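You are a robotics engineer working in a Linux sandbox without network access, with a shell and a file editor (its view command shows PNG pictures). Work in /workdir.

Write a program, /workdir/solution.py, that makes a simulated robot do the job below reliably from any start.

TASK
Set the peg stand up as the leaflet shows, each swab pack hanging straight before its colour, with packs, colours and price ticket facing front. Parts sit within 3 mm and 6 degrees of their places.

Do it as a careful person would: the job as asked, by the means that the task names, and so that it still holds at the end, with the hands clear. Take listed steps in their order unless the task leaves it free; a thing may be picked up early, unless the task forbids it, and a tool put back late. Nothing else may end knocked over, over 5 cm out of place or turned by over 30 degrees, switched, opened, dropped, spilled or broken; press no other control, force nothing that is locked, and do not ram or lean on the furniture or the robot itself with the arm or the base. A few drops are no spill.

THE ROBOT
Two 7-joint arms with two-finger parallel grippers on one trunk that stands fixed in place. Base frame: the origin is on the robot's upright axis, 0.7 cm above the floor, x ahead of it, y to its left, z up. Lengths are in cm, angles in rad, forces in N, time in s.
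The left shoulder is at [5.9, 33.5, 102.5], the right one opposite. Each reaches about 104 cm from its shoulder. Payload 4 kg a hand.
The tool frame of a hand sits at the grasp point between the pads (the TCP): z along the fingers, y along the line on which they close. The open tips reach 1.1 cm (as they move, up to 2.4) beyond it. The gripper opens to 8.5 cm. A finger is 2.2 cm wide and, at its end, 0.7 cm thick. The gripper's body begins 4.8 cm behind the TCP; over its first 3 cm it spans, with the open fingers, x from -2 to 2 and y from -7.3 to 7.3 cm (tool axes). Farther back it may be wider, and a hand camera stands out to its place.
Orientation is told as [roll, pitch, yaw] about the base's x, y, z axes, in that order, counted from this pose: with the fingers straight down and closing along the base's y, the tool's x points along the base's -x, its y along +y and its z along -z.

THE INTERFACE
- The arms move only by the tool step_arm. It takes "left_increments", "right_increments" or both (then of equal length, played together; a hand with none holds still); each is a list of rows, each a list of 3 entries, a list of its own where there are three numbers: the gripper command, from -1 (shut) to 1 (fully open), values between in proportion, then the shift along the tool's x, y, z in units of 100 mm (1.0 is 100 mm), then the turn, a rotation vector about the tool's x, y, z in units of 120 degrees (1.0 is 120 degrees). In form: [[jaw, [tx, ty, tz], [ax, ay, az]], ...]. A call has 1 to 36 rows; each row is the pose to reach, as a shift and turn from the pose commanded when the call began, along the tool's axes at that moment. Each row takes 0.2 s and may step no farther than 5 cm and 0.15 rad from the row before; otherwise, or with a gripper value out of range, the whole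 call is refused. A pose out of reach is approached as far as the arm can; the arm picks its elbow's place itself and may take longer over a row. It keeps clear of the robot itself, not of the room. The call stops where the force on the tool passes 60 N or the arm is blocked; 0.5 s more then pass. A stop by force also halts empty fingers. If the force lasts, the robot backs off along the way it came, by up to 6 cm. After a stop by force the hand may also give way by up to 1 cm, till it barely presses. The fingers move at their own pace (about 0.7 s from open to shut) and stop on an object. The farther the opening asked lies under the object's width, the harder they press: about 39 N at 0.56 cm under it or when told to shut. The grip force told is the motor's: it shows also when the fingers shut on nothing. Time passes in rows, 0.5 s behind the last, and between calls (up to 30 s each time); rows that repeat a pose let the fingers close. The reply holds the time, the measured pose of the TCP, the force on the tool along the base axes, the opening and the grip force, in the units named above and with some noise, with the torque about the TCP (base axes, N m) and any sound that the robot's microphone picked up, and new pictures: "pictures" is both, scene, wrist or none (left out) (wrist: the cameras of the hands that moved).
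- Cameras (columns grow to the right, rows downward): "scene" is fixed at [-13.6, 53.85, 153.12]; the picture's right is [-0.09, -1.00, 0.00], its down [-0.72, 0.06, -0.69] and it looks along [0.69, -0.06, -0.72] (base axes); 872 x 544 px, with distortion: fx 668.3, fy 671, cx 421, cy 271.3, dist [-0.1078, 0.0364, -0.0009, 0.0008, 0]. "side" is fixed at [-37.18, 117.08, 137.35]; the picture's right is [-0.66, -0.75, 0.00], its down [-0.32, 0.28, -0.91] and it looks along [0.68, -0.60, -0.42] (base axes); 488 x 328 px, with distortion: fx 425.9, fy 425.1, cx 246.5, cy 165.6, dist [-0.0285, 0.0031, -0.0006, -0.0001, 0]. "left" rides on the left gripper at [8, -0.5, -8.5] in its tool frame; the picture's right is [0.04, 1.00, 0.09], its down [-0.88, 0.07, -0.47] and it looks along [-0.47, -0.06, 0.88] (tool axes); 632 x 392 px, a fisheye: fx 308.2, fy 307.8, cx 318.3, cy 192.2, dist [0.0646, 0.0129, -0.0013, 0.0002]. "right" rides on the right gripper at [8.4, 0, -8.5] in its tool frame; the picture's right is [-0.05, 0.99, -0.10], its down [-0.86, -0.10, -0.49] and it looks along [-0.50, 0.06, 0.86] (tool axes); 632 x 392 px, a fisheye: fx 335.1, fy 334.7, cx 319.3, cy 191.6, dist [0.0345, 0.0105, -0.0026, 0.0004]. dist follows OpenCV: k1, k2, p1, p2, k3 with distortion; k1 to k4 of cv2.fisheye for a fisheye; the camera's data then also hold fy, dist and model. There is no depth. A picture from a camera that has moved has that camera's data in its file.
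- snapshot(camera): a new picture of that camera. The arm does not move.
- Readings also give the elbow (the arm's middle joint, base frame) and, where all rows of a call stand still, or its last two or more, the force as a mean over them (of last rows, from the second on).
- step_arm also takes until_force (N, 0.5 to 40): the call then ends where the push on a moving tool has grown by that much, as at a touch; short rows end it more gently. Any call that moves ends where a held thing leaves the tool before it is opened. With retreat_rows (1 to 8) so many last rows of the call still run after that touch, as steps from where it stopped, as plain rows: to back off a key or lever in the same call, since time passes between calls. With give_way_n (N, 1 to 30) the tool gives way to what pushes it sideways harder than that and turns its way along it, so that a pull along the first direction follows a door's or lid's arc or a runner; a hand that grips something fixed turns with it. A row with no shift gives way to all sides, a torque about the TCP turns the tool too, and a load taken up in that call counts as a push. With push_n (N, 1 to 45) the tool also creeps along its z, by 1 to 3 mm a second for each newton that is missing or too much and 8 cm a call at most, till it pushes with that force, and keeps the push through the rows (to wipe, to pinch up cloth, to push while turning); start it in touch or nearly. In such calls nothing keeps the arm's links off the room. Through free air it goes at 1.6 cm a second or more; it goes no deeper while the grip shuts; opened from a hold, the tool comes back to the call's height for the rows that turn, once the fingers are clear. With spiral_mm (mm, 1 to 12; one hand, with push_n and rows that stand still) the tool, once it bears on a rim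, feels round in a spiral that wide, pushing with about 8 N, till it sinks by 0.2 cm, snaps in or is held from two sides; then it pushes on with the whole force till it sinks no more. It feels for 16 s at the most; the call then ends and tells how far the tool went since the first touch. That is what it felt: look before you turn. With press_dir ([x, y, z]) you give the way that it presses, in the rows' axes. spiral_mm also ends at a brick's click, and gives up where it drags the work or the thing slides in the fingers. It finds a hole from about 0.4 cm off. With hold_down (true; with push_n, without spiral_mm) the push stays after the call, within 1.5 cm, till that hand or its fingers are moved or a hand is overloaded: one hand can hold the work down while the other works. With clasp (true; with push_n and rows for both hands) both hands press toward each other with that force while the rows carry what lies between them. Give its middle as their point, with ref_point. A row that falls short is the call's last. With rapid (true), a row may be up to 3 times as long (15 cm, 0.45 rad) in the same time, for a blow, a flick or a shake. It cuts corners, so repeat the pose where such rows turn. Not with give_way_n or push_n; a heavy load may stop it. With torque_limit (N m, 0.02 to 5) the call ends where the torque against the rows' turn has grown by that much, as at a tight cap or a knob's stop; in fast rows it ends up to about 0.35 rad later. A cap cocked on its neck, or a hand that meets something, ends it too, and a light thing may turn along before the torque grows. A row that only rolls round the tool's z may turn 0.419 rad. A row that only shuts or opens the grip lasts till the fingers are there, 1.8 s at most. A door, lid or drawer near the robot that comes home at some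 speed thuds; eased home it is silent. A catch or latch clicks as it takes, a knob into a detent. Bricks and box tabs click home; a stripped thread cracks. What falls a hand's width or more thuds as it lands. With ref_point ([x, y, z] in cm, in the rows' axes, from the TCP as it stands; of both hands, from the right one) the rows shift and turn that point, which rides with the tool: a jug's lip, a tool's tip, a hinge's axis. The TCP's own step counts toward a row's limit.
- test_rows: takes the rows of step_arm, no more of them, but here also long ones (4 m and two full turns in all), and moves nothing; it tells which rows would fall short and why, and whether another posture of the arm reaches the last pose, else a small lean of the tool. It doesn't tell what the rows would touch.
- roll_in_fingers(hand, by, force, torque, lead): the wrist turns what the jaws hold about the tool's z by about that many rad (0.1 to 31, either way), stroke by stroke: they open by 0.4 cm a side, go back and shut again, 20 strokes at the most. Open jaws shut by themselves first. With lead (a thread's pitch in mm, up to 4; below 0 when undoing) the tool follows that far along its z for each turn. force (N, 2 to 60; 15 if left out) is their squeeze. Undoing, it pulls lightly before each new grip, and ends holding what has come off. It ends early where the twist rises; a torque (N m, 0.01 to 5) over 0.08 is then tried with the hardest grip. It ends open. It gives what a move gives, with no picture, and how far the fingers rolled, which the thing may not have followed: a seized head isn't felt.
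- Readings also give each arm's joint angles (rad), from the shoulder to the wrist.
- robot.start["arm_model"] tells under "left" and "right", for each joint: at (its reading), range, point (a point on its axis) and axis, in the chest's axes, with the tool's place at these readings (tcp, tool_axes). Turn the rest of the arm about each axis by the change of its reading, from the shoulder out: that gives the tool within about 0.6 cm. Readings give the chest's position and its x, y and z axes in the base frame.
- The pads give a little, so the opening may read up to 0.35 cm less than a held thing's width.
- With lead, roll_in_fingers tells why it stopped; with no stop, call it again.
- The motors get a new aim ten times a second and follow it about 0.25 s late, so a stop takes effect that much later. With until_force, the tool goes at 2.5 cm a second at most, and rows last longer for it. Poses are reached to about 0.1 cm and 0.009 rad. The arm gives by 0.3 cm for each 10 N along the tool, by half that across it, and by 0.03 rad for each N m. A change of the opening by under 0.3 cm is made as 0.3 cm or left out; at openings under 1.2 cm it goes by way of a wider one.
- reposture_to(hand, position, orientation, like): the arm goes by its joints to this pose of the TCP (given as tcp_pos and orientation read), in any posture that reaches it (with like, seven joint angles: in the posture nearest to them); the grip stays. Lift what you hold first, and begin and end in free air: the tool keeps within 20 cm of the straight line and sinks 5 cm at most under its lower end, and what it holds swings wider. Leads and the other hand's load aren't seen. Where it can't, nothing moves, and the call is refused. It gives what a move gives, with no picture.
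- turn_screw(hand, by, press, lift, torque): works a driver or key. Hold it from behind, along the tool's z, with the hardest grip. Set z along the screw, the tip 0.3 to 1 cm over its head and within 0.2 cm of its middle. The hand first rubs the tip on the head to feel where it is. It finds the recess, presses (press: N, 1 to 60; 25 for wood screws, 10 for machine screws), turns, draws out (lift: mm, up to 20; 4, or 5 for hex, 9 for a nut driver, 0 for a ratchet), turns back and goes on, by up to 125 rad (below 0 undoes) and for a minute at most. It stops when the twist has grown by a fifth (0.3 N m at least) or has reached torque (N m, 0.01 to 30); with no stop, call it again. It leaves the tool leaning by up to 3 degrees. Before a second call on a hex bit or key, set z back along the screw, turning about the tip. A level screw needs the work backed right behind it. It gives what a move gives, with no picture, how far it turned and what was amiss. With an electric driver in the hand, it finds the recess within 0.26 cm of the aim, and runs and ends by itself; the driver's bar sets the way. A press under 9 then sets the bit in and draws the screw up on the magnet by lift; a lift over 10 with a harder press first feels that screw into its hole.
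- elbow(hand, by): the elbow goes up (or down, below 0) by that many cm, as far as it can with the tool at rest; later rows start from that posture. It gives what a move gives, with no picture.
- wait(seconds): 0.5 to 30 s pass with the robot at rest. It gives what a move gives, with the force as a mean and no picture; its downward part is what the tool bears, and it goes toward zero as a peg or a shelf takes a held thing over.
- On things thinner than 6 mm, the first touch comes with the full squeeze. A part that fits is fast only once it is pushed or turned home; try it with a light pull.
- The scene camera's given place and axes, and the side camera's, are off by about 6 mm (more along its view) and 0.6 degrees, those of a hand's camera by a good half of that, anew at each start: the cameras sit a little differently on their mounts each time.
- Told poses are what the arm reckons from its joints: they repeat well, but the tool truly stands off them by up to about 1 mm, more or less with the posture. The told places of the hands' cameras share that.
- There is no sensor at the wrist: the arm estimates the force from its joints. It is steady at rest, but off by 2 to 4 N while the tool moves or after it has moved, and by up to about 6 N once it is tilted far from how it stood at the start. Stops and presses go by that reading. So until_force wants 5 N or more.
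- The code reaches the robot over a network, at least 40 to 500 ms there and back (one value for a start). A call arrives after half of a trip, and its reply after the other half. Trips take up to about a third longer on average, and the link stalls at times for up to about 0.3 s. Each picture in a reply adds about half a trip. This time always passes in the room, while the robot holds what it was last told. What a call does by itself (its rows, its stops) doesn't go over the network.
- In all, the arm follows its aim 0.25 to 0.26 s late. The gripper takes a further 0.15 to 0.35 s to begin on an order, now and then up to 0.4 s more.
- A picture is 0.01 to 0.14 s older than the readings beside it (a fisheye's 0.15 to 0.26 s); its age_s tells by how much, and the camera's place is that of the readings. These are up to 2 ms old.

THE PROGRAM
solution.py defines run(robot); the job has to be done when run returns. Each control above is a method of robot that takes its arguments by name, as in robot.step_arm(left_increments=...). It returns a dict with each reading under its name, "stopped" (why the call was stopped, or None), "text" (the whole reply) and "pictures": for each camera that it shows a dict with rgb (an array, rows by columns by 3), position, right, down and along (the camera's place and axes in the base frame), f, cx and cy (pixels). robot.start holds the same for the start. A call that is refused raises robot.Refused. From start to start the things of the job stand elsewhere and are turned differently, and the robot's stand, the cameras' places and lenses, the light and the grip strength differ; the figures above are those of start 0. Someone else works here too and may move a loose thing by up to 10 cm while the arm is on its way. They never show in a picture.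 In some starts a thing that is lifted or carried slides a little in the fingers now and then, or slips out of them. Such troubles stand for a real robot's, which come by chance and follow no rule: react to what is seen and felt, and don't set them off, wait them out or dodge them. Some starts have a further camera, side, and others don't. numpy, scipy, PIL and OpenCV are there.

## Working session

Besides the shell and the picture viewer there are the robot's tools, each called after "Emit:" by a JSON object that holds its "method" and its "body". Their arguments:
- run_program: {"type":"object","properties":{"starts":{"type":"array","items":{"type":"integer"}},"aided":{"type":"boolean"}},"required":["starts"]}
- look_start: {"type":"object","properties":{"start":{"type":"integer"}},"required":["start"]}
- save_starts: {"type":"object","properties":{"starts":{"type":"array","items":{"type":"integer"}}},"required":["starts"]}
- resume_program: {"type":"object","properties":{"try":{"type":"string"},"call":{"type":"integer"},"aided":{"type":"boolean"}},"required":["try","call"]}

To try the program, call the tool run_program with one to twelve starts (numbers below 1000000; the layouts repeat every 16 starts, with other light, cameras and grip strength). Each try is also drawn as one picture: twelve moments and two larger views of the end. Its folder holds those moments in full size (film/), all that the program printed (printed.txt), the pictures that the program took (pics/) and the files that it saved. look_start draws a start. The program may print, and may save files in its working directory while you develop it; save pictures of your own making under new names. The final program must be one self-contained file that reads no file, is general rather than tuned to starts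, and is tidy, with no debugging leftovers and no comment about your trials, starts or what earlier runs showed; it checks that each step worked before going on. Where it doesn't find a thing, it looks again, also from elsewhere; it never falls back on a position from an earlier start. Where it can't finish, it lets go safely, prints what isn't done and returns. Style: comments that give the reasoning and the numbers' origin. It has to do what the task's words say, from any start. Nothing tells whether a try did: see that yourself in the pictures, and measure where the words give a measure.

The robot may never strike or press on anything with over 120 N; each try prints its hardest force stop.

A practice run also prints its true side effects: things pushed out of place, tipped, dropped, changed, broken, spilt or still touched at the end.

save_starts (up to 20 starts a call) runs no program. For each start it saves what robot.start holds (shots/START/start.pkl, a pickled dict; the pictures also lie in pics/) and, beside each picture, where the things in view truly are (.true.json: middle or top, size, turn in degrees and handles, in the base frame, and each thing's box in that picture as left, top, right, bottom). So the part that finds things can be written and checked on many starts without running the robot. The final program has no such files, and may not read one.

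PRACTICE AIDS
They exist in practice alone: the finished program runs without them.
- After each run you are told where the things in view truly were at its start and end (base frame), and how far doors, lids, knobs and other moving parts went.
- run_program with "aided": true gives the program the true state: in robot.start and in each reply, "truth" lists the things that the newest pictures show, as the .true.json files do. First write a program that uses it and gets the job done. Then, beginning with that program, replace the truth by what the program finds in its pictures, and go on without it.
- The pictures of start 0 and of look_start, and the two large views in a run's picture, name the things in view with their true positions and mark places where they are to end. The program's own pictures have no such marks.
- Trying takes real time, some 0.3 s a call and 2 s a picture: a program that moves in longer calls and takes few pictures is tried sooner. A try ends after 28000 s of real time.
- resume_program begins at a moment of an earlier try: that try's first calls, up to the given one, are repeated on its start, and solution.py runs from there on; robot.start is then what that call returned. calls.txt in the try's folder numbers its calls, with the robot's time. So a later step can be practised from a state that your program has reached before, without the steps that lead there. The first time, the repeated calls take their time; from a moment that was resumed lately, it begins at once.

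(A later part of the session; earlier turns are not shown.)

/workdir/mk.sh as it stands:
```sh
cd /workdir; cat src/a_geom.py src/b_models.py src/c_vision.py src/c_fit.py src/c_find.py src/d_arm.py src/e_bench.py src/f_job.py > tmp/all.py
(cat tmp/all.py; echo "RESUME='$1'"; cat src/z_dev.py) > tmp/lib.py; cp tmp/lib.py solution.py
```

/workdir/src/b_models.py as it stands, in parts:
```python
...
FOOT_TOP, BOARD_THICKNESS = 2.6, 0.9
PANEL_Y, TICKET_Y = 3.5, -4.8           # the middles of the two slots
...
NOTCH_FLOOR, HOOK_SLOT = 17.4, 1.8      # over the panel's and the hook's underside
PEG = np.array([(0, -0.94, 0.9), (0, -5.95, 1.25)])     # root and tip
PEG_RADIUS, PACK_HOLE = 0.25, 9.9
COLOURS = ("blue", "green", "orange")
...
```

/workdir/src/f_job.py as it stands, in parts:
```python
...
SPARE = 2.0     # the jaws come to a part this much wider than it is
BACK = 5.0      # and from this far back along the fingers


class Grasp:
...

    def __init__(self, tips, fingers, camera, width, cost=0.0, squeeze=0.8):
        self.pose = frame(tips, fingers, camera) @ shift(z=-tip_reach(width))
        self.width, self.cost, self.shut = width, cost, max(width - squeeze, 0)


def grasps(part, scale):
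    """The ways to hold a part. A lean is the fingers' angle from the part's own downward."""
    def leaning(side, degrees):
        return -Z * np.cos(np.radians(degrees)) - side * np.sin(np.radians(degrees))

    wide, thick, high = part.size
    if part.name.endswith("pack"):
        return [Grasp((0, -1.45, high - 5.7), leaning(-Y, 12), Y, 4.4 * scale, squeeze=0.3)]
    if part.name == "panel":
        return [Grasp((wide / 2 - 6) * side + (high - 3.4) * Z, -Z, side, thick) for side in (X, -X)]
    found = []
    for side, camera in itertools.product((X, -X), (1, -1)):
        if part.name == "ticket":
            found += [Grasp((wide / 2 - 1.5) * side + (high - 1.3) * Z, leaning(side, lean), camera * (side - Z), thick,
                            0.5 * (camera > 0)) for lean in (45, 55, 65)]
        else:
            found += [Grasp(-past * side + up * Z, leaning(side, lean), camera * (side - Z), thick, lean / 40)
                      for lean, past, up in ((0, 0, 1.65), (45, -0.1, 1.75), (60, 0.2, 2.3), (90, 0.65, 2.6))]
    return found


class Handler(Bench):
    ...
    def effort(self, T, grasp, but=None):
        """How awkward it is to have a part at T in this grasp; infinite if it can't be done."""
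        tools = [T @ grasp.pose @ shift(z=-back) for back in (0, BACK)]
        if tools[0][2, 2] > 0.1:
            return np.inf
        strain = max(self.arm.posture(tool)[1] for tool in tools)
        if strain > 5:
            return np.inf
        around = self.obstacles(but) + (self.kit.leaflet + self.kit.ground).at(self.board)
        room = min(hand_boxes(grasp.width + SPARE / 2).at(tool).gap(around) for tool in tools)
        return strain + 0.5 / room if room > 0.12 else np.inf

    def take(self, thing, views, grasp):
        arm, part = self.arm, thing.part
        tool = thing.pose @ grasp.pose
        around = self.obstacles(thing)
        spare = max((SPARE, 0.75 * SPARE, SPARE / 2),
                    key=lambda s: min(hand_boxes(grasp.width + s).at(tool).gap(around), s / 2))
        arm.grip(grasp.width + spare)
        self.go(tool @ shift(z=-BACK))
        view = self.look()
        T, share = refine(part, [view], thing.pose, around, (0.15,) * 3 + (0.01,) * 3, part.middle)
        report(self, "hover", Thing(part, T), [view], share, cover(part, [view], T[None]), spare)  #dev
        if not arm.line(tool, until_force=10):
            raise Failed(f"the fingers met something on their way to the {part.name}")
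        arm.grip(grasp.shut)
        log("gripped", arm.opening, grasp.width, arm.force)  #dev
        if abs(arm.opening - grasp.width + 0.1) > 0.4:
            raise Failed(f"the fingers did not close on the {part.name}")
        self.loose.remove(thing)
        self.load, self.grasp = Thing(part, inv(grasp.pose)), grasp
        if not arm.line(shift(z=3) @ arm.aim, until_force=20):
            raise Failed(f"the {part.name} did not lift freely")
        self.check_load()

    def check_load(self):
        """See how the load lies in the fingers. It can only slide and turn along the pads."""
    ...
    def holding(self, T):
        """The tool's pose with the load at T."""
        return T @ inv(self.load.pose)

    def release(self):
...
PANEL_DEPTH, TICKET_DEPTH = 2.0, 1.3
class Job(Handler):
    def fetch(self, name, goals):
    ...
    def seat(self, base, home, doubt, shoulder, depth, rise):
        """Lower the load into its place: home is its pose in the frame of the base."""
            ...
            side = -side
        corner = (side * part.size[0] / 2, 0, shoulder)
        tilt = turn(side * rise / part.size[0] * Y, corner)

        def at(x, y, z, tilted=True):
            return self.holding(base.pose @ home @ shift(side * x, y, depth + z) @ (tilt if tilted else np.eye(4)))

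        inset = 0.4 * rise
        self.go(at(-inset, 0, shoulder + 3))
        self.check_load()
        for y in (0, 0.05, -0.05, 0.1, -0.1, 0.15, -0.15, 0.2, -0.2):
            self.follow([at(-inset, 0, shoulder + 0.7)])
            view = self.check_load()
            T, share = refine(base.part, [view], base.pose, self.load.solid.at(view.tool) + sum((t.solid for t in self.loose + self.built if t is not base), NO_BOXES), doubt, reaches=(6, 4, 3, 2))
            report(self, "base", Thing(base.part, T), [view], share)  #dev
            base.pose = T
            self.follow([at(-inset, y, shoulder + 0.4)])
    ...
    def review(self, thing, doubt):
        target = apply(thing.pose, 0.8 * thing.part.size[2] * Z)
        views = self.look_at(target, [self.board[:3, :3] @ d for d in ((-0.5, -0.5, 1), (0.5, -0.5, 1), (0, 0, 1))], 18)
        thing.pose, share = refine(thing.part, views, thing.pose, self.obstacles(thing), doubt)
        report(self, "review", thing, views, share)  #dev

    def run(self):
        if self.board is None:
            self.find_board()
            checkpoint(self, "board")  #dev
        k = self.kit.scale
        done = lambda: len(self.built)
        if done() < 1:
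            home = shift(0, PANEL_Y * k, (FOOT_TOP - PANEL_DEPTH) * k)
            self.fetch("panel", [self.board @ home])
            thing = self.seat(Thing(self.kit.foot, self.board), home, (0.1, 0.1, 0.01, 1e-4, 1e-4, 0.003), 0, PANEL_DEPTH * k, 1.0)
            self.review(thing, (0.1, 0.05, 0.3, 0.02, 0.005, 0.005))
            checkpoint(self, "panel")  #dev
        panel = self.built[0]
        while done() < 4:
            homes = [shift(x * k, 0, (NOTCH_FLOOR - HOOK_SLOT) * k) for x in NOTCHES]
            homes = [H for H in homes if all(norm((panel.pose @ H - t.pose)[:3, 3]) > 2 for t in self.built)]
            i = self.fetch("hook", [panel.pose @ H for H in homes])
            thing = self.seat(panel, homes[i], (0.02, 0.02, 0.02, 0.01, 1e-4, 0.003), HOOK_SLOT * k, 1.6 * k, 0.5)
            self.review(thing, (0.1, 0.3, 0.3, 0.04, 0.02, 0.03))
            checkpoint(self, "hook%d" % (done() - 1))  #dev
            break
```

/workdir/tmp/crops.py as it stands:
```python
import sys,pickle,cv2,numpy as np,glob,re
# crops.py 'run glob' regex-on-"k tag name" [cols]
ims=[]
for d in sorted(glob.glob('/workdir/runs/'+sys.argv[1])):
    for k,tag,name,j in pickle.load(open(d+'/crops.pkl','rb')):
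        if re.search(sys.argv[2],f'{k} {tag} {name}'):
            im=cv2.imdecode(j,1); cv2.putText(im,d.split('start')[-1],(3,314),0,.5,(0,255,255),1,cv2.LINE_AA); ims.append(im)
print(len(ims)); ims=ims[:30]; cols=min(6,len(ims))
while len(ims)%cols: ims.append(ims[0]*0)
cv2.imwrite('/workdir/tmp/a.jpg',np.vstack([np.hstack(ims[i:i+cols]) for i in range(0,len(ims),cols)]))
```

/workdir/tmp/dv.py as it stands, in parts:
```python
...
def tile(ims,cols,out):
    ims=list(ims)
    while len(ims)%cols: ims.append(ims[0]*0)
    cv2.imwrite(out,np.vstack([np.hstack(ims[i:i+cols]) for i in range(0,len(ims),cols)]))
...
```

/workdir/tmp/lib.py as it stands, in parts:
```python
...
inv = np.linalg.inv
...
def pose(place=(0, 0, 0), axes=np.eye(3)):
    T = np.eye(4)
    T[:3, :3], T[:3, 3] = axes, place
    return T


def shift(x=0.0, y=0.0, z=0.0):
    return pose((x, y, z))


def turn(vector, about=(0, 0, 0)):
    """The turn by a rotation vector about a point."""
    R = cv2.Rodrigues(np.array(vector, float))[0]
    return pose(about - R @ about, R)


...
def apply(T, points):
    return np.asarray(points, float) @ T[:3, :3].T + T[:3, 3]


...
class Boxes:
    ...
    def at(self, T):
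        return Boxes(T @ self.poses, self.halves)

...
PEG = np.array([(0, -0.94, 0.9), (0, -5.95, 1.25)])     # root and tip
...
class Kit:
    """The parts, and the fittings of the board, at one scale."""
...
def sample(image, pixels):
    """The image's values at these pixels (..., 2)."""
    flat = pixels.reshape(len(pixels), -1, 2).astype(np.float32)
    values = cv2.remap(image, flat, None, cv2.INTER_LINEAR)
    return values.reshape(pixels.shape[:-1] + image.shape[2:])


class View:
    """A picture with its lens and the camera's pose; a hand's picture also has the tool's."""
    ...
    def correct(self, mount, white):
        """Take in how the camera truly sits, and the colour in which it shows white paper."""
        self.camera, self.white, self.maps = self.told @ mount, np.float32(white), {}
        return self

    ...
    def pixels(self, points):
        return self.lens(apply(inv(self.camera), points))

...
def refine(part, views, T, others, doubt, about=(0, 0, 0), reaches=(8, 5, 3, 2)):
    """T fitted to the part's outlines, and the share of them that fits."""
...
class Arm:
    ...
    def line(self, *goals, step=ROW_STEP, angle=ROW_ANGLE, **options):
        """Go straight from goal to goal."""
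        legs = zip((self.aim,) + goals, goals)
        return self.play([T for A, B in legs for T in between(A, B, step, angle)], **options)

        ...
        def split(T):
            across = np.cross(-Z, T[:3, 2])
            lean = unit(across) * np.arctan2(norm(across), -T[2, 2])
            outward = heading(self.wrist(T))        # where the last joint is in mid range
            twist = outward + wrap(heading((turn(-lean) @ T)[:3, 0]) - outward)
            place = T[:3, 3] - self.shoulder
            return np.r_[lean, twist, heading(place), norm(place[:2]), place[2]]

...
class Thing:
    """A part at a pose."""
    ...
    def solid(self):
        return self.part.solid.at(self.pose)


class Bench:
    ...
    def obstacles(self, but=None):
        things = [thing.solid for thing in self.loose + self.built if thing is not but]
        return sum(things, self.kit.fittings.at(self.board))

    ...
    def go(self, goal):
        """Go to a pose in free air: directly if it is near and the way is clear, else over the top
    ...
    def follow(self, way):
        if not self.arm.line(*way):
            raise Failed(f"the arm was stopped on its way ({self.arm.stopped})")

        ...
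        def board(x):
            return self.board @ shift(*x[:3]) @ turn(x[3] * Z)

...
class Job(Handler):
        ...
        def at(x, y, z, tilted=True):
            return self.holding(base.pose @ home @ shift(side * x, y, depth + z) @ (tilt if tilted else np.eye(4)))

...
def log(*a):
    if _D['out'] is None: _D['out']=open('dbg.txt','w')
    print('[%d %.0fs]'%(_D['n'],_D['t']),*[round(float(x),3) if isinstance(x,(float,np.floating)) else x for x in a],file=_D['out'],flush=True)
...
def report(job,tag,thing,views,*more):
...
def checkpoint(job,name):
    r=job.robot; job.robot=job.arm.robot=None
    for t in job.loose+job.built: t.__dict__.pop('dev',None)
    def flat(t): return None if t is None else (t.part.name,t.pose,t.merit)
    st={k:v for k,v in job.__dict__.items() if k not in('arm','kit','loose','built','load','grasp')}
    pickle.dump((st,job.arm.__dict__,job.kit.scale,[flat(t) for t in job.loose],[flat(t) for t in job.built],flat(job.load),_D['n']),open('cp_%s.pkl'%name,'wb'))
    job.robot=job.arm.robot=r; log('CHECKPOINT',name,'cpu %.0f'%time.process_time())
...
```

View /workdir/tmp/a.jpg

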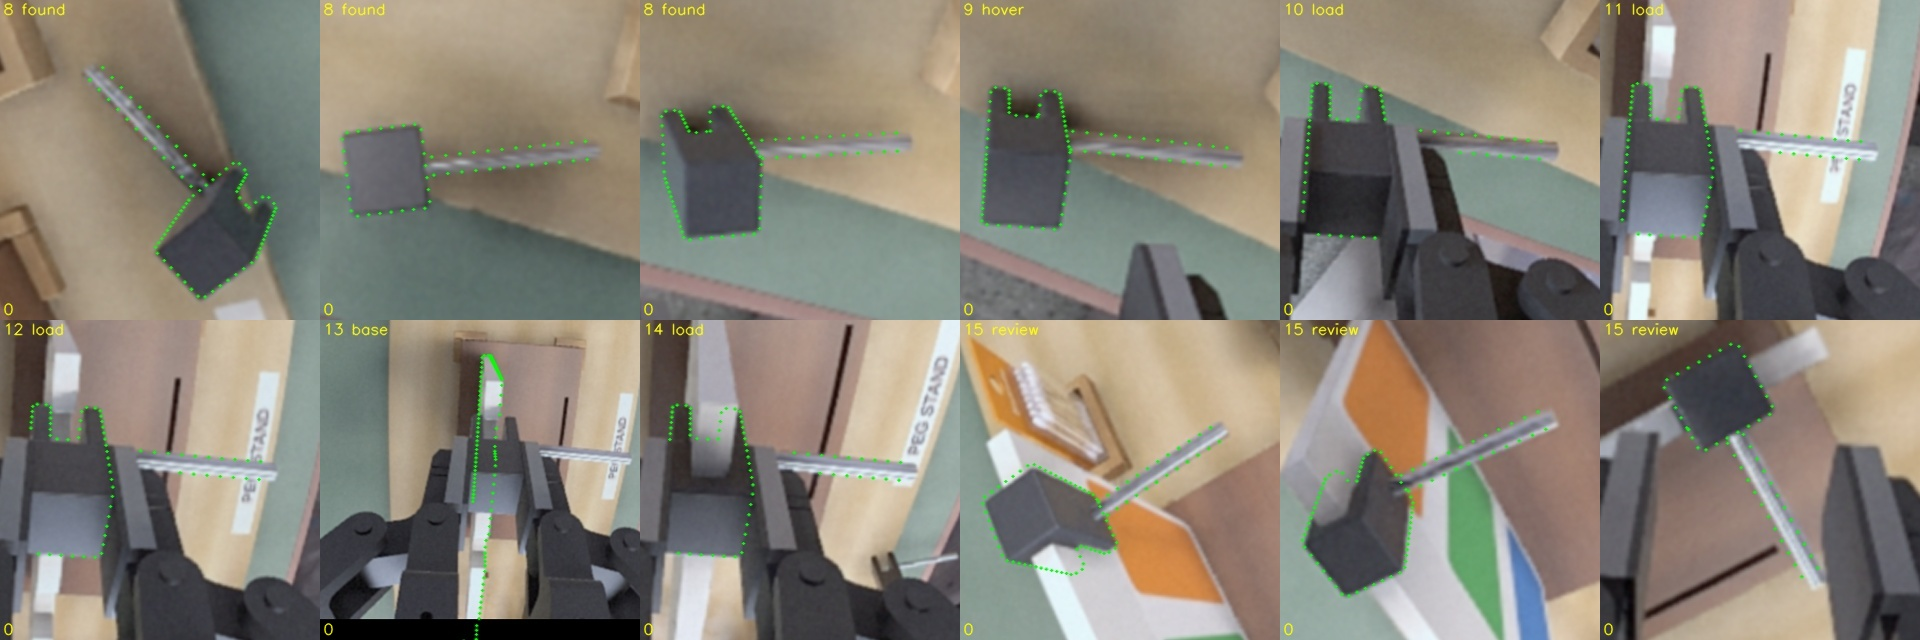

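```bash
cd /workdir && cat > tmp/t11.py <<'E'
from dv import *
import lib
st,arm,k,loose,built,load,n=pickle.load(open('/workdir/runs/010_start0/cp_hook1.pkl','rb'))
L=pickle.load(open('/workdir/runs/010_start0/log.pkl','rb'))
V={e['n']:View(e['pic'],e['tool'],e['w']).correct(st['mount'],st['white']) for e in L}
print([(e['n'],e['tag'].split('/')[1:3]) for e in L])
k=.995
sets=[([V[n] for n in V if 60<n<=69],st['board']@pose((9.77,-13.56,0))@turn(np.radians(112)*Z)),([V[n] for n in V if n>86],built[1][1])]
for r in (.15,.18,.2,.22,.25):
  for z0,z1 in ((.9,1.25),(1,1.35),(1.1,1.45),(1.,1.5),(1.2,1.55),(.9,1.45)):
    lib.PEG_RADIUS=r; lib.PEG[:,2]=z0,z1; K=Kit(k); out=[]
    for vs,T in sets:
        T2,sh=refine(K.hook,vs,T,K.panel.solid.at(built[0][1]),(.3,.3,.3,.05,.05,.05)); M=inv(st['board'])@T2; out+=[round(sh,2),M[:3,3].round(2),np.degrees(M[2,:2]).round(1)]
    print(r,z0,z1,*out)
E
cd tmp && python3 t11.py
```

```text
[(27, ['look_at', 'inspect']), (29, ['look_at', 'inspect']), (31, ['look_at', 'inspect']), (34, ['fetch', 'run']), (38, ['take', 'fetch']), (42, ['seat', 'run']), (44, ['seat', 'run']), (50, ['seat', 'run']), (56, ['look_at', 'review']), (58, ['look_at', 'review']), (60, ['look_at', 'review']), (62, ['look_at', 'inspect']), (64, ['look_at', 'inspect']), (66, ['look_at', 'inspect']), (69, ['fetch', 'run']), (73, ['take', 'fetch']), (76, ['seat', 'run']), (78, ['seat', 'run']), (84, ['seat', 'run']), (90, ['look_at', 'review']), (93, ['look_at', 'review']), (95, ['look_at', 'review'])]
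0.15 0.9 1.25 0.71 [  9.8  -13.59   0.01] [-0.9 -1.1] 0.69 [ 6.4   3.59 15.97] [-1.7  1.3]
0.15 1 1.35 0.74 [  9.8  -13.59  -0.05] [-1.1 -1. ] 0.78 [ 6.41  3.61 15.94] [-1.4  1.6]
0.15 1.1 1.45 0.8 [  9.81 -13.61  -0.13] [-1.5 -0.9] 0.74 [ 6.39  3.59 15.92] [-1.5  1.7]
0.15 1.0 1.5 0.8 [  9.81 -13.61  -0.1 ] [-1.4 -0.9] 0.75 [ 6.4   3.59 15.92] [-1.4  1.8]
0.15 1.2 1.55 0.8 [  9.81 -13.63  -0.17] [-1.7 -0.7] 0.73 [ 6.36  3.58 15.95] [-2.2  1.6]
0.15 0.9 1.45 0.78 [  9.8  -13.61  -0.06] [-1.3 -0.9] 0.77 [ 6.4   3.59 15.94] [-1.4  1.6]
0.18 0.9 1.25 0.74 [  9.8  -13.56   0.01] [-0.5 -1.2] 0.69 [ 6.42  3.52 16.02] [-1.6  0.2]
0.18 1 1.35 0.76 [  9.8  -13.58  -0.05] [-1. -1.] 0.75 [ 6.45  3.59 15.97] [-0.9  1.3]
0.18 1.1 1.45 0.78 [  9.81 -13.6   -0.13] [-1.4 -0.8] 0.81 [ 6.42  3.61 15.93] [-1.   1.6]
0.18 1.0 1.5 0.78 [  9.81 -13.6   -0.12] [-1.4 -0.8] 0.81 [ 6.44  3.59 15.94] [-0.9  1.6]
0.18 1.2 1.55 0.78 [  9.81 -13.64  -0.18] [-1.8 -0.6] 0.78 [ 6.39  3.59 15.92] [-1.5  1.7]
0.18 0.9 1.45 0.77 [  9.8  -13.59  -0.06] [-1.1 -0.9] 0.76 [ 6.45  3.6  15.97] [-0.8  1.4]
0.2 0.9 1.25 0.73 [  9.79 -13.56  -0.01] [-0.6 -1.1] 0.66 [ 6.45  3.46 15.99] [-1.1 -0.6]
0.2 1 1.35 0.79 [  9.8  -13.58  -0.08] [-1.1 -0.9] 0.74 [ 6.45  3.59 15.97] [-0.9  1.3]
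0.2 1.1 1.45 0.78 [  9.8  -13.61  -0.15] [-1.4 -0.6] 0.78 [ 6.41  3.6  15.94] [-1.4  1.4]
0.2 1.0 1.5 0.78 [  9.8  -13.61  -0.13] [-1.4 -0.6] 0.77 [ 6.46  3.61 15.94] [-0.7  1.6]
0.2 1.2 1.55 0.78 [  9.81 -13.64  -0.2 ] [-1.8 -0.5] 0.78 [ 6.35  3.58 15.92] [-2.   1.6]
0.2 0.9 1.45 0.78 [  9.8  -13.59  -0.08] [-1.2 -0.9] 0.77 [ 6.47  3.6  15.99] [-0.7  1.4]
0.22 0.9 1.25 0.71 [  9.79 -13.57  -0.02] [-0.7 -1. ] 0.69 [ 6.43  3.52 16.  ] [-1.4  0.3]
0.22 1 1.35 0.77 [  9.8  -13.59  -0.1 ] [-1.3 -0.9] 0.74 [ 6.45  3.6  15.96] [-0.8  1.5]
0.22 1.1 1.45 0.75 [  9.81 -13.62  -0.15] [-1.5 -0.7] 0.76 [ 6.41  3.59 15.96] [-1.4  1.3]
0.22 1.0 1.5 0.77 [  9.8  -13.6   -0.14] [-1.3 -0.7] 0.76 [ 6.46  3.61 15.95] [-0.7  1.6]
0.22 1.2 1.55 0.77 [  9.81 -13.65  -0.2 ] [-1.8 -0.4] 0.83 [ 6.44  3.62 15.92] [-0.6  1.7]
0.22 0.9 1.45 0.76 [  9.81 -13.59  -0.09] [-1.3 -0.9] 0.75 [ 6.48  3.61 15.98] [-0.5  1.7]
0.25 0.9 1.25 0.71 [  9.8  -13.58  -0.08] [-1.1 -0.9] 0.6 [ 6.39  3.51 16.02] [-2.1  0.1]
0.25 1 1.35 0.73 [  9.81 -13.6   -0.14] [-1.4 -0.8] 0.72 [ 6.44  3.6  15.98] [-1.1  1.6]
0.25 1.1 1.45 0.75 [  9.81 -13.61  -0.15] [-1.5 -0.7] 0.72 [ 6.43  3.59 15.97] [-1.1  1.3]
0.25 1.0 1.5 0.74 [  9.81 -13.61  -0.15] [-1.5 -0.7] 0.71 [ 6.45  3.59 15.98] [-0.9  1.3]
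0.25 1.2 1.55 0.73 [  9.8  -13.61  -0.15] [-1.5 -0.6] 0.76 [ 6.47  3.59 15.95] [-0.5  1.6]
0.25 0.9 1.45 0.75 [  9.81 -13.6   -0.12] [-1.4 -0.9] 0.69 [ 6.44  3.58 16.01] [-1.2  1.1]
```

```bash
cd /workdir && cat > tmp/t12.py <<'E'
from dv import *
st,arm,k,loose,built,load,n=pickle.load(open('/workdir/runs/008_start5/cp_end.pkl','rb'))
L=pickle.load(open('/workdir/runs/008_start5/log.pkl','rb'))
V={e['n']:View(e['pic'],e['tool'],e['w']).correct(st['mount'],st['white']) for e in L}
T=[t[1] for t in loose if t[0]=='hook' and abs(t[1][2,2])<.5][0]; k=.932
ims=[]
for n in V:
  if 43<n<=51:
    v=V[n]
    for x in (0,np.sign(T[2,0])):
        y,z=np.meshgrid(np.arange(-7,2,.0125),np.arange(4.5,-.5,-.0125)); P=apply(T,k*np.stack([x+0*y,y,z],-1))
        im=(255*(sample(v.rgb,v.pixels(P))*200/v.white/255).clip(0,1)**.6).astype(np.uint8)[:,:,::-1].copy()
        im[40::80,::4]=(0,255,255); im[::4,::80]=(0,255,255); ims.append(im)
tile(ims,2,'/workdir/tmp/a.jpg')
E
cd tmp && python3 t12.py
```

```text
(no output)
```

View /workdir/tmp/a.jpg

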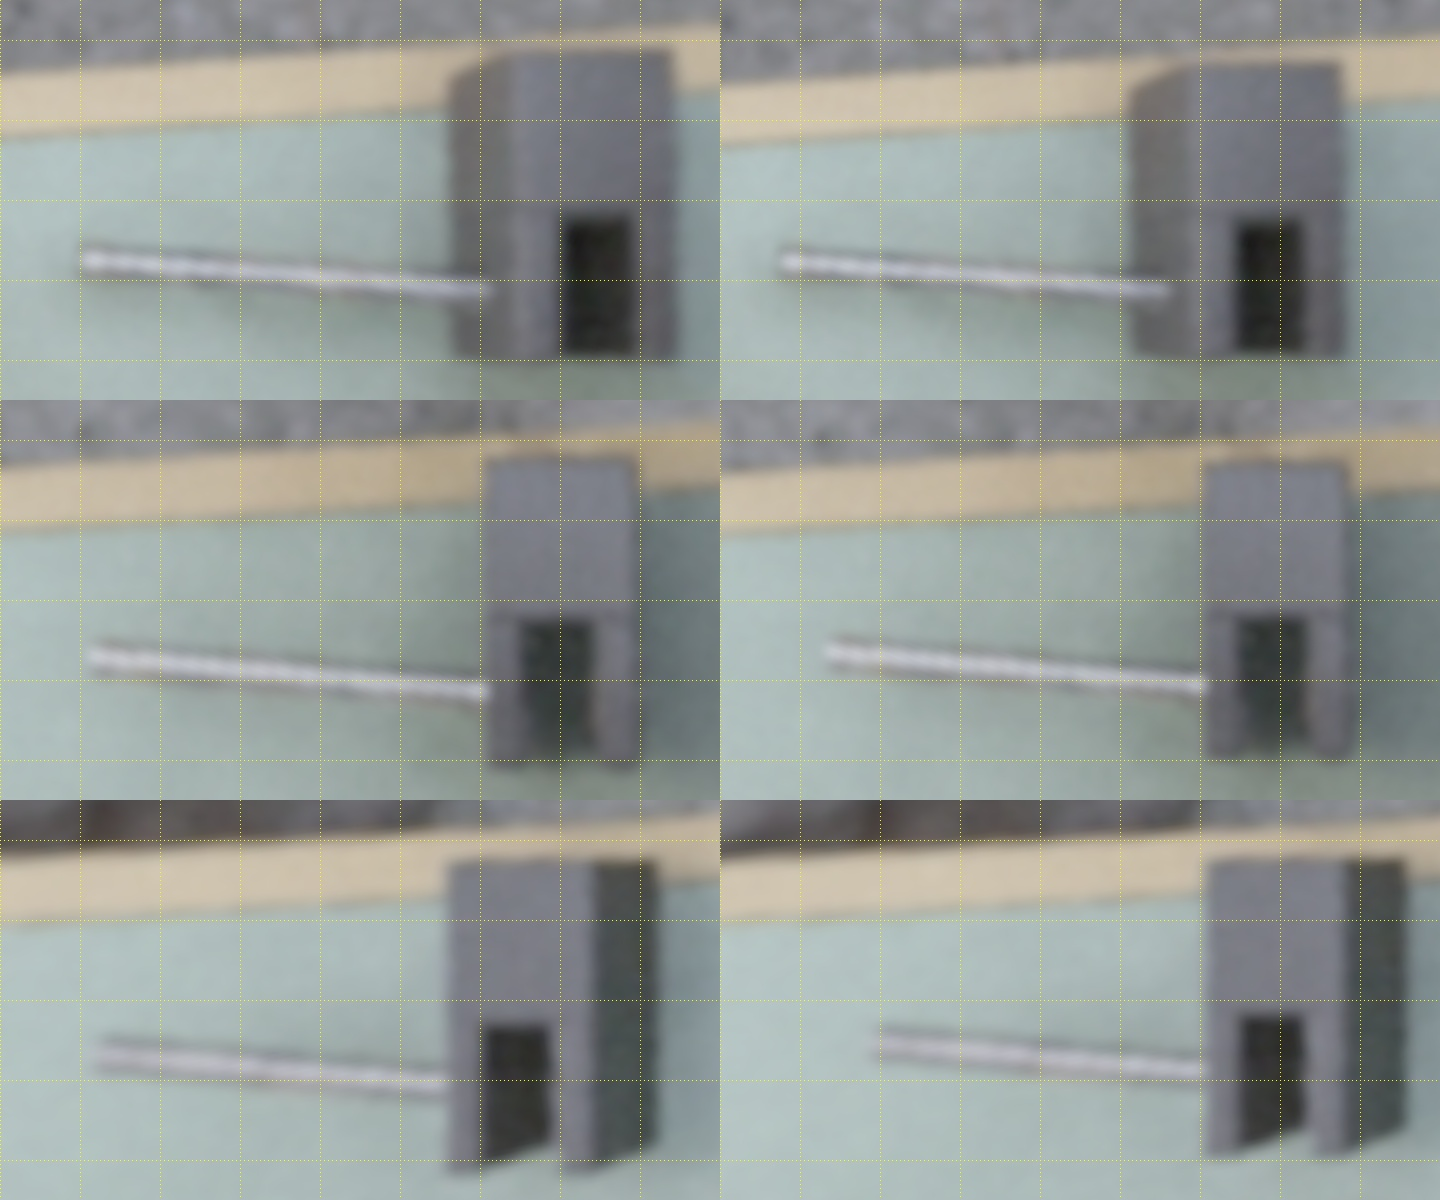

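```bash
cd /workdir && python3 - <<'E'
s=open('src/b_models.py').read()
s=s.replace("(0, -5.95, 1.25)","(0, -5.92, 1.33)").replace("PEG_RADIUS, PACK_HOLE = 0.25, 9.9","PEG_RADIUS, PACK_HOLE = 0.2, 9.9")
open('src/b_models.py','w').write(s)
s=open('src/f_job.py').read()
s=s.replace("""            checkpoint(self, "hook%d" % (done() - 1))  #dev
            break
""","""            checkpoint(self, "hook%d" % (done() - 1))  #dev
        hooks = sorted(self.built[1:4], key=lambda t: apply(inv(self.board), t.middle)[0])
        while done() < 7:
            hook, colour = hooks[done() - 4], COLOURS[done() - 4]
            self.fetch(colour + " pack", [self.on_peg(hook, -2.94 * k)])
            thing = self.hang(hook)
            self.review(thing, (0.3, 0.5, 0.3, 0.08, 0.05, 0.1))
            checkpoint(self, colour)  #dev
        home = shift(0, TICKET_Y * k, (FOOT_TOP - TICKET_DEPTH) * k)
        self.fetch("ticket", [self.board @ home])
        thing = self.seat(Thing(self.kit.foot, self.board), home, (0.1, 0.1, 0.01, 1e-4, 1e-4, 0.003), 0, TICKET_DEPTH * k, 0.8)
        self.review(thing, (0.1, 0.05, 0.3, 0.02, 0.005, 0.005))

    def on_peg(self, hook, y, drop=0.0):
        k = self.kit.scale
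        hole = apply(hook.pose, (0, y, np.interp(-y, -PEG[:, 1] * k, PEG[:, 2] * k) - drop))
        return pose(hole, self.board[:3, :3]) @ turn(np.radians(5) * X) @ shift(z=-PACK_HOLE * k)

    def hang(self, hook):
        arm, k = self.arm, self.kit.scale
        tip = PEG[1, 1] * k
        self.go(self.holding(self.on_peg(hook, tip - 3)))
        self.check_load()
        self.follow([self.holding(self.on_peg(hook, tip - 0.7))])
        view = self.check_load()
        T, share = refine(hook.part, [view], hook.pose, self.obstacles(hook), (0.1, 0.1, 0.03, 0.005, 0.005, 0.02), reaches=(6, 4, 3, 2))
        report(self, "base", Thing(hook.part, T), [view], share)  #dev
        hook.pose = T
        went = arm.line(self.holding(self.on_peg(hook, tip)), self.holding(self.on_peg(hook, -2.94 * k)), step=0.3, until_force=6)
        log("thread", went, arm.force @ self.board[:3, :3])  #dev
        self.check_load()
        arm.line(self.holding(self.on_peg(hook, -2.94 * k, 0.35)), step=0.2)
        log("lowered", arm.force @ self.board[:3, :3])  #dev
        self.check_load()
        thing = self.release()
        self.built.append(thing)
        return thing
""")
s=s.replace("""BACK = 5.0      # and from this far back along the fingers
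""","")
s=s.replace("cost=0.0, squeeze=0.8):","cost=0.0, squeeze=0.8, back=5.5):").replace("self.width, self.cost, self.shut = width, cost, max(width - squeeze, 0)","self.width, self.cost, self.shut, self.back = width, cost, max(width - squeeze, 0), back")
s=s.replace("squeeze=0.3)]","squeeze=0.3, back=8)]").replace("for back in (0, BACK)","for back in (0, grasp.back)").replace("self.go(tool @ shift(z=-BACK))","self.go(tool @ shift(z=-grasp.back))").replace("shift(z=-BACK)","shift(z=-self.grasp.back)")
s=s.replace("self.go(at(-inset, 0, shoulder + 3))","self.go(at(-inset, -3, shoulder + 2.5))")
open('src/f_job.py','w').write(s)
E
sh mk.sh /workdir/runs/010_start0/cp_hook1.pkl; tail -2 runs/010_start0/calls.txt
```

```text
94 172.8 s step_arm
95 173.0 s snapshot
```

Emit:
{"method": "resume_program", "body": {"try": "010_start0", "call": 95, "aided": true}}

```text
start 0: the program crashed; ended at 242 s after 52 calls; force stops 0; side effects: pegs hook0 is still touched; picture: runs/011_start0/film.png
truly, at the start (base frame, cm): back panel middle [43.6, 68.6, 81.6], turned 131.0 degrees; peg hook middle [32.4, 43.4, 74.1], turned -29.0 degrees; blue swab pack middle [59.1, 24.1, 77.7], turned -49.0 degrees; peg hook middle [30.5, 68.1, 74.1], turned 130.0 degrees; green swab pack middle [72.3, 20.5, 77.7], turned -49.0 degrees; peg hook middle [51.3, 26.4, 74.1], turned 63.0 degrees; orange swab pack middle [70.3, 34.0, 77.7], turned -49.0 degrees; price ticket middle [38.0, 63.7, 74.1], turned 131.0 degrees; stand foot middle [52.8, 43.7, 73.5], turned -49.0 degrees; peg stand board middle [52.8, 43.7, 73.0], turned -49.0 degrees
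truly, at the end (base frame, cm): back panel middle [54.9, 46.6, 83.2], turned -49.0 degrees; peg hook middle [53.5, 44.0, 94.0], turned -48.0 degrees; blue swab pack middle [59.1, 24.1, 77.7], turned -49.0 degrees; peg hook middle [30.5, 68.1, 74.1], turned 130.0 degrees; green swab pack middle [72.3, 20.5, 77.7], turned -49.0 degrees; peg hook middle [57.8, 39.7, 91.6], turned -49.0 degrees; orange swab pack middle [70.3, 34.0, 77.7], turned -49.0 degrees; price ticket middle [37.9, 63.7, 74.1], turned 131.0 degrees; stand foot middle [52.8, 43.7, 73.5], turned -49.0 degrees; peg stand board middle [52.8, 43.7, 73.0], turned -49.0 degrees; peg stand leaflet middle [89.6, 58.0, 84.5], turned -54.0 degrees
Traceback (most recent call last):
  File "solution.py", line 1154, in run
    try: job.run()
         ~~~~~~~^^
  File "solution.py", line 1065, in run
    thing = self.seat(panel, homes[i], (0.02, 0.02, 0.02, 0.01, 1e-4, 0.003), HOOK_SLOT * k, 1.6 * k, 0.5)
  File "solution.py", line 1030, in seat
    raise Failed(f"the {part.name} did not go in")
<run_path>.Failed: the hook did not go in
```

```bash
cd /workdir && cut -c1-200 runs/011_start0/dbg.txt | head -60; python3 tmp/crops.py '011*' '^([0-9]|1[0-2]) '; ls runs/011_start0/film
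```

```text
[102 182s] #0 found hook m0.25 [-14.26 -13.12  -0.08] [ 0.9  1.1 19.6] 0.75 [np.float64(0.25), np.float64(0.07), np.float64(0.06)] ERR [-0.14  0.13 -0.16] yaw -29/-29.0 tilt 1/0
[102 182s] plans [1.953 1.945   inf   inf   inf   inf   inf   inf 2.144 2.158 3.714 5.192   inf   inf   inf   inf 2.144 2.158   inf   inf   inf   inf   inf   inf 1.953 1.945   inf   inf 5.646 5.87    
[105 189s] #1 hover hook m1.00 [-14.36 -13.23  -0.16] [ 0.6  1.2 19.4] 0.908 [0.518] 2.0 ERR [-0.24  0.03 -0.23] yaw -29/-29.0 tilt 1/0
[107 194s] gripped 1.87 1.855 [-0.4 -0.4  1.2]
[109 196s] #2 load hook m1.00 [-14.34 -13.28   2.75] [ 0.7  2.  19.8] 0.656 [-0.158  0.016  0.168  0.    -0.022 -0.001] [0.186] 1.85 ERR [-0.18 -0.02 -0.13] yaw -29/-29.0 tilt 2/1
[111 199s] #3 load hook m1.00 [ 0.65  0.51 22.32] [  0.1 -14.8   0.3] 0.667 [-0.062  0.044 -0.044 -0.002  0.003  0.001] [0.283] 1.85 ERR [-0.2   0.07 -0.18] yaw -48/-49.0 tilt 15/16
[113 201s] #4 load hook m1.00 [ 0.71  3.61 20.52] [  0.1 -13.8   0.3] 0.581 [ 0.138 -0.048  0.054 -0.    -0.019  0.001] [0.211] 1.85 ERR [-0.12  0.11 -0.07] yaw -48/-48.0 tilt 14/16
[113 201s] #5 base panel m1.00 [0.01 3.51 0.73] [0.4 0.1 0.3] 0.56 ERR [ 0.29 -0.01 -0.91] yaw -48/-49.0 tilt 0/6
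[115 205s]    >> stopped in row 11 (left hand): the force on the tool changed by as muc []
[115 205s] peck 0 False [ 0.3   -0.017  0.766] [1.12  0.215 1.7  ]
[117 206s] #6 load hook m1.00 [ 0.45  3.42 20.53] [  0.3 -14.    0.4] 0.542 [ 0.022 -0.036 -0.044 -0.    -0.01   0.001] [0.263] 1.85 ERR [-0.1   0.08 -0.18] yaw -48/-48.0 tilt 14/17
[117 206s] #7 base panel m1.00 [0.01 3.52 0.73] [0.2 0.1 0.4] 0.652 ERR [ 0.71  0.05 -0.91] yaw -48/-49.0 tilt 0/7
[119 210s]    >> stopped in row 10 (left hand): the force on the tool changed by as muc []
[119 210s] peck 0.05 False [0.099 0.105 0.907] [-0.394  0.612  2.   ]
[121 211s] #8 load hook m1.00 [ 0.69  3.38 20.57] [  0.2 -14.2  -0. ] 0.559 [ 0.028 -0.034 -0.076 -0.    -0.007  0.001] [0.268] 1.85 ERR [-0.11  0.11 -0.03] yaw -49/-49.0 tilt 14/18
[121 211s] #9 base panel m1.00 [0.01 3.54 0.73] [0.2 0.1 0.4] 0.623 ERR [ 0.64 -0.01 -0.91] yaw -48/-49.0 tilt 0/7
[123 216s]    >> stopped in row 13 (left hand): the force on the tool changed by as muc []
[123 216s] peck -0.05 False [ 0.404 -0.05   0.208] [1.468 0.308 1.8  ]
[125 216s] #10 load hook m1.00 [ 0.19  3.39 20.5 ] [ -0.  -13.5   0.4] 0.534 [-0.118  0.001 -0.102 -0.001 -0.012  0.001] [0.248] 1.85 ERR [-0.07  0.08  0.01] yaw -48/-48.0 tilt 14/17
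[125 216s] #11 base panel m1.00 [0.01 3.54 0.73] [0.3 0.1 0.4] 0.676 ERR [ 0.78 -0.01 -0.91] yaw -48/-49.0 tilt 0/7
[127 220s]    >> stopped in row 9 (left hand): the force on the tool changed by as much []
[127 220s] peck 0.1 False [0.101 0.089 1.058] [1.677 1.456 2.8  ]
[129 221s] #12 load hook m1.00 [ 0.51  3.38 20.46] [  0.4 -14.1   0.2] 0.534 [ 0.007  0.028 -0.051 -0.001 -0.002  0.001] [0.273] 1.85 ERR [-0.06  0.04  0.05] yaw -49/-48.0 tilt 14/18
[129 221s] #13 base panel m1.00 [0.01 3.55 0.73] [0.5 0.1 0.4] 0.643 ERR [ 0.85  0.05 -0.91] yaw -48/-49.0 tilt 0/7
[131 224s]    >> stopped in row 4 (left hand): the force on the tool changed by as much []
[131 224s] peck -0.1 False [ 0.162 -0.01   2.1  ] [0.696 0.187 1.1  ]
[133 225s] #14 load hook m1.00 [ 0.66  3.3  20.46] [  0.6 -14.4   0.2] 0.534 [-0.011 -0.     0.055 -0.001 -0.001  0.001] [0.286] 1.85 ERR [-0.07  0.08  0.04] yaw -49/-49.0 tilt 14/18
[133 225s] #15 base panel m1.00 [0.01 3.54 0.73] [0.5 0.1 0.3] 0.652 ERR [ 0.85  0.04 -0.91] yaw -48/-49.0 tilt 0/7
[135 229s]    >> stopped in row 13 (left hand): the force on the tool changed by as muc []
[135 229s] peck 0.15 False [0.354 0.076 0.352] [ 0.526 -0.462  2.8  ]
[137 230s] #16 load hook m1.00 [ 0.41  3.34 20.4 ] [  0.  -14.2   0.7] 0.534 [-0.043 -0.003  0.011 -0.     0.003  0.   ] [0.278] 1.85 ERR [-0.08  0.09  0.01] yaw -48/-48.0 tilt 14/18
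[137 230s] #17 base panel m1.00 [0.01 3.53 0.73] [0.4 0.1 0.4] 0.647 ERR [ 0.85  0.03 -0.91] yaw -48/-49.0 tilt 0/7
[139 233s]    >> stopped in row 4 (left hand): the force on the tool changed by as much []
[139 233s] peck -0.15 False [ 0.023 -0.094  2.043] [-1.166  0.491  1.5  ]
[141 234s] #18 load hook m1.00 [ 0.68  3.27 20.5 ] [  0.6 -14.7   0.1] 0.569 [-0.008 -0.005  0.01  -0.     0.005  0.   ] [0.289] 1.85 ERR [-0.06  0.05 -0.03] yaw -49/-48.0 tilt 15/18
[141 234s] #19 base panel m1.00 [0.01 3.52 0.73] [0.4 0.1 0.3] 0.696 ERR [ 0.85  0.04 -0.91] yaw -48/-49.0 tilt 0/7
[143 239s]    >> stopped in row 13 (left hand): the force on the tool changed by as muc []
[143 239s] peck 0.2 False [0.255 0.129 0.299] [2.042 0.204 2.   ]
[145 240s] #20 load hook m1.00 [ 0.55  3.38 20.49] [  0.4 -14.7   0.6] 0.552 [ 0.005 -0.012  0.015 -0.     0.008  0.   ] [0.281] 1.85 ERR [-0.1   0.1  -0.03] yaw -48/-48.0 tilt 15/18
[145 240s] #21 base panel m1.00 [0.01 3.53 0.73] [0.3 0.1 0.3] 0.681 ERR [ 0.85  0.05 -0.91] yaw -48/-49.0 tilt 0/7
[147 242s]    >> stopped in row 4 (left hand): the force on the tool changed by as much []
[147 242s] peck -0.2 False [ 0.13  -0.165  2.056] [ 0.216 -0.057  0.8  ]
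[147 242s] Traceback (most recent call last):
  File "solution.py", line 1154, in run
    try: job.run()
         ~~~~~~~^^
  File "solution.py", line 1065, in run
    thing = self.seat(panel, homes[i], (0.02, 0.02, 0.02, 0.01, 1e-4, 0.003), HOOK_SLOT * k, 1.6 * k, 0.5)
  File "solution.py", line 1030, in seat
    raise Failed(f"the {part.name} did not go in")
<run_path>.Failed: the hook did not go in

[147 242s] CHECKPOINT end cpu 3
15
00_43s.png
01_56s.png
02_68s.png
03_86s.png
04_98s.png
05_114s.png
06_129s.png
07_149s.png
08_167s.png
09_196s.png
10_220s.png
11_242s.png
```

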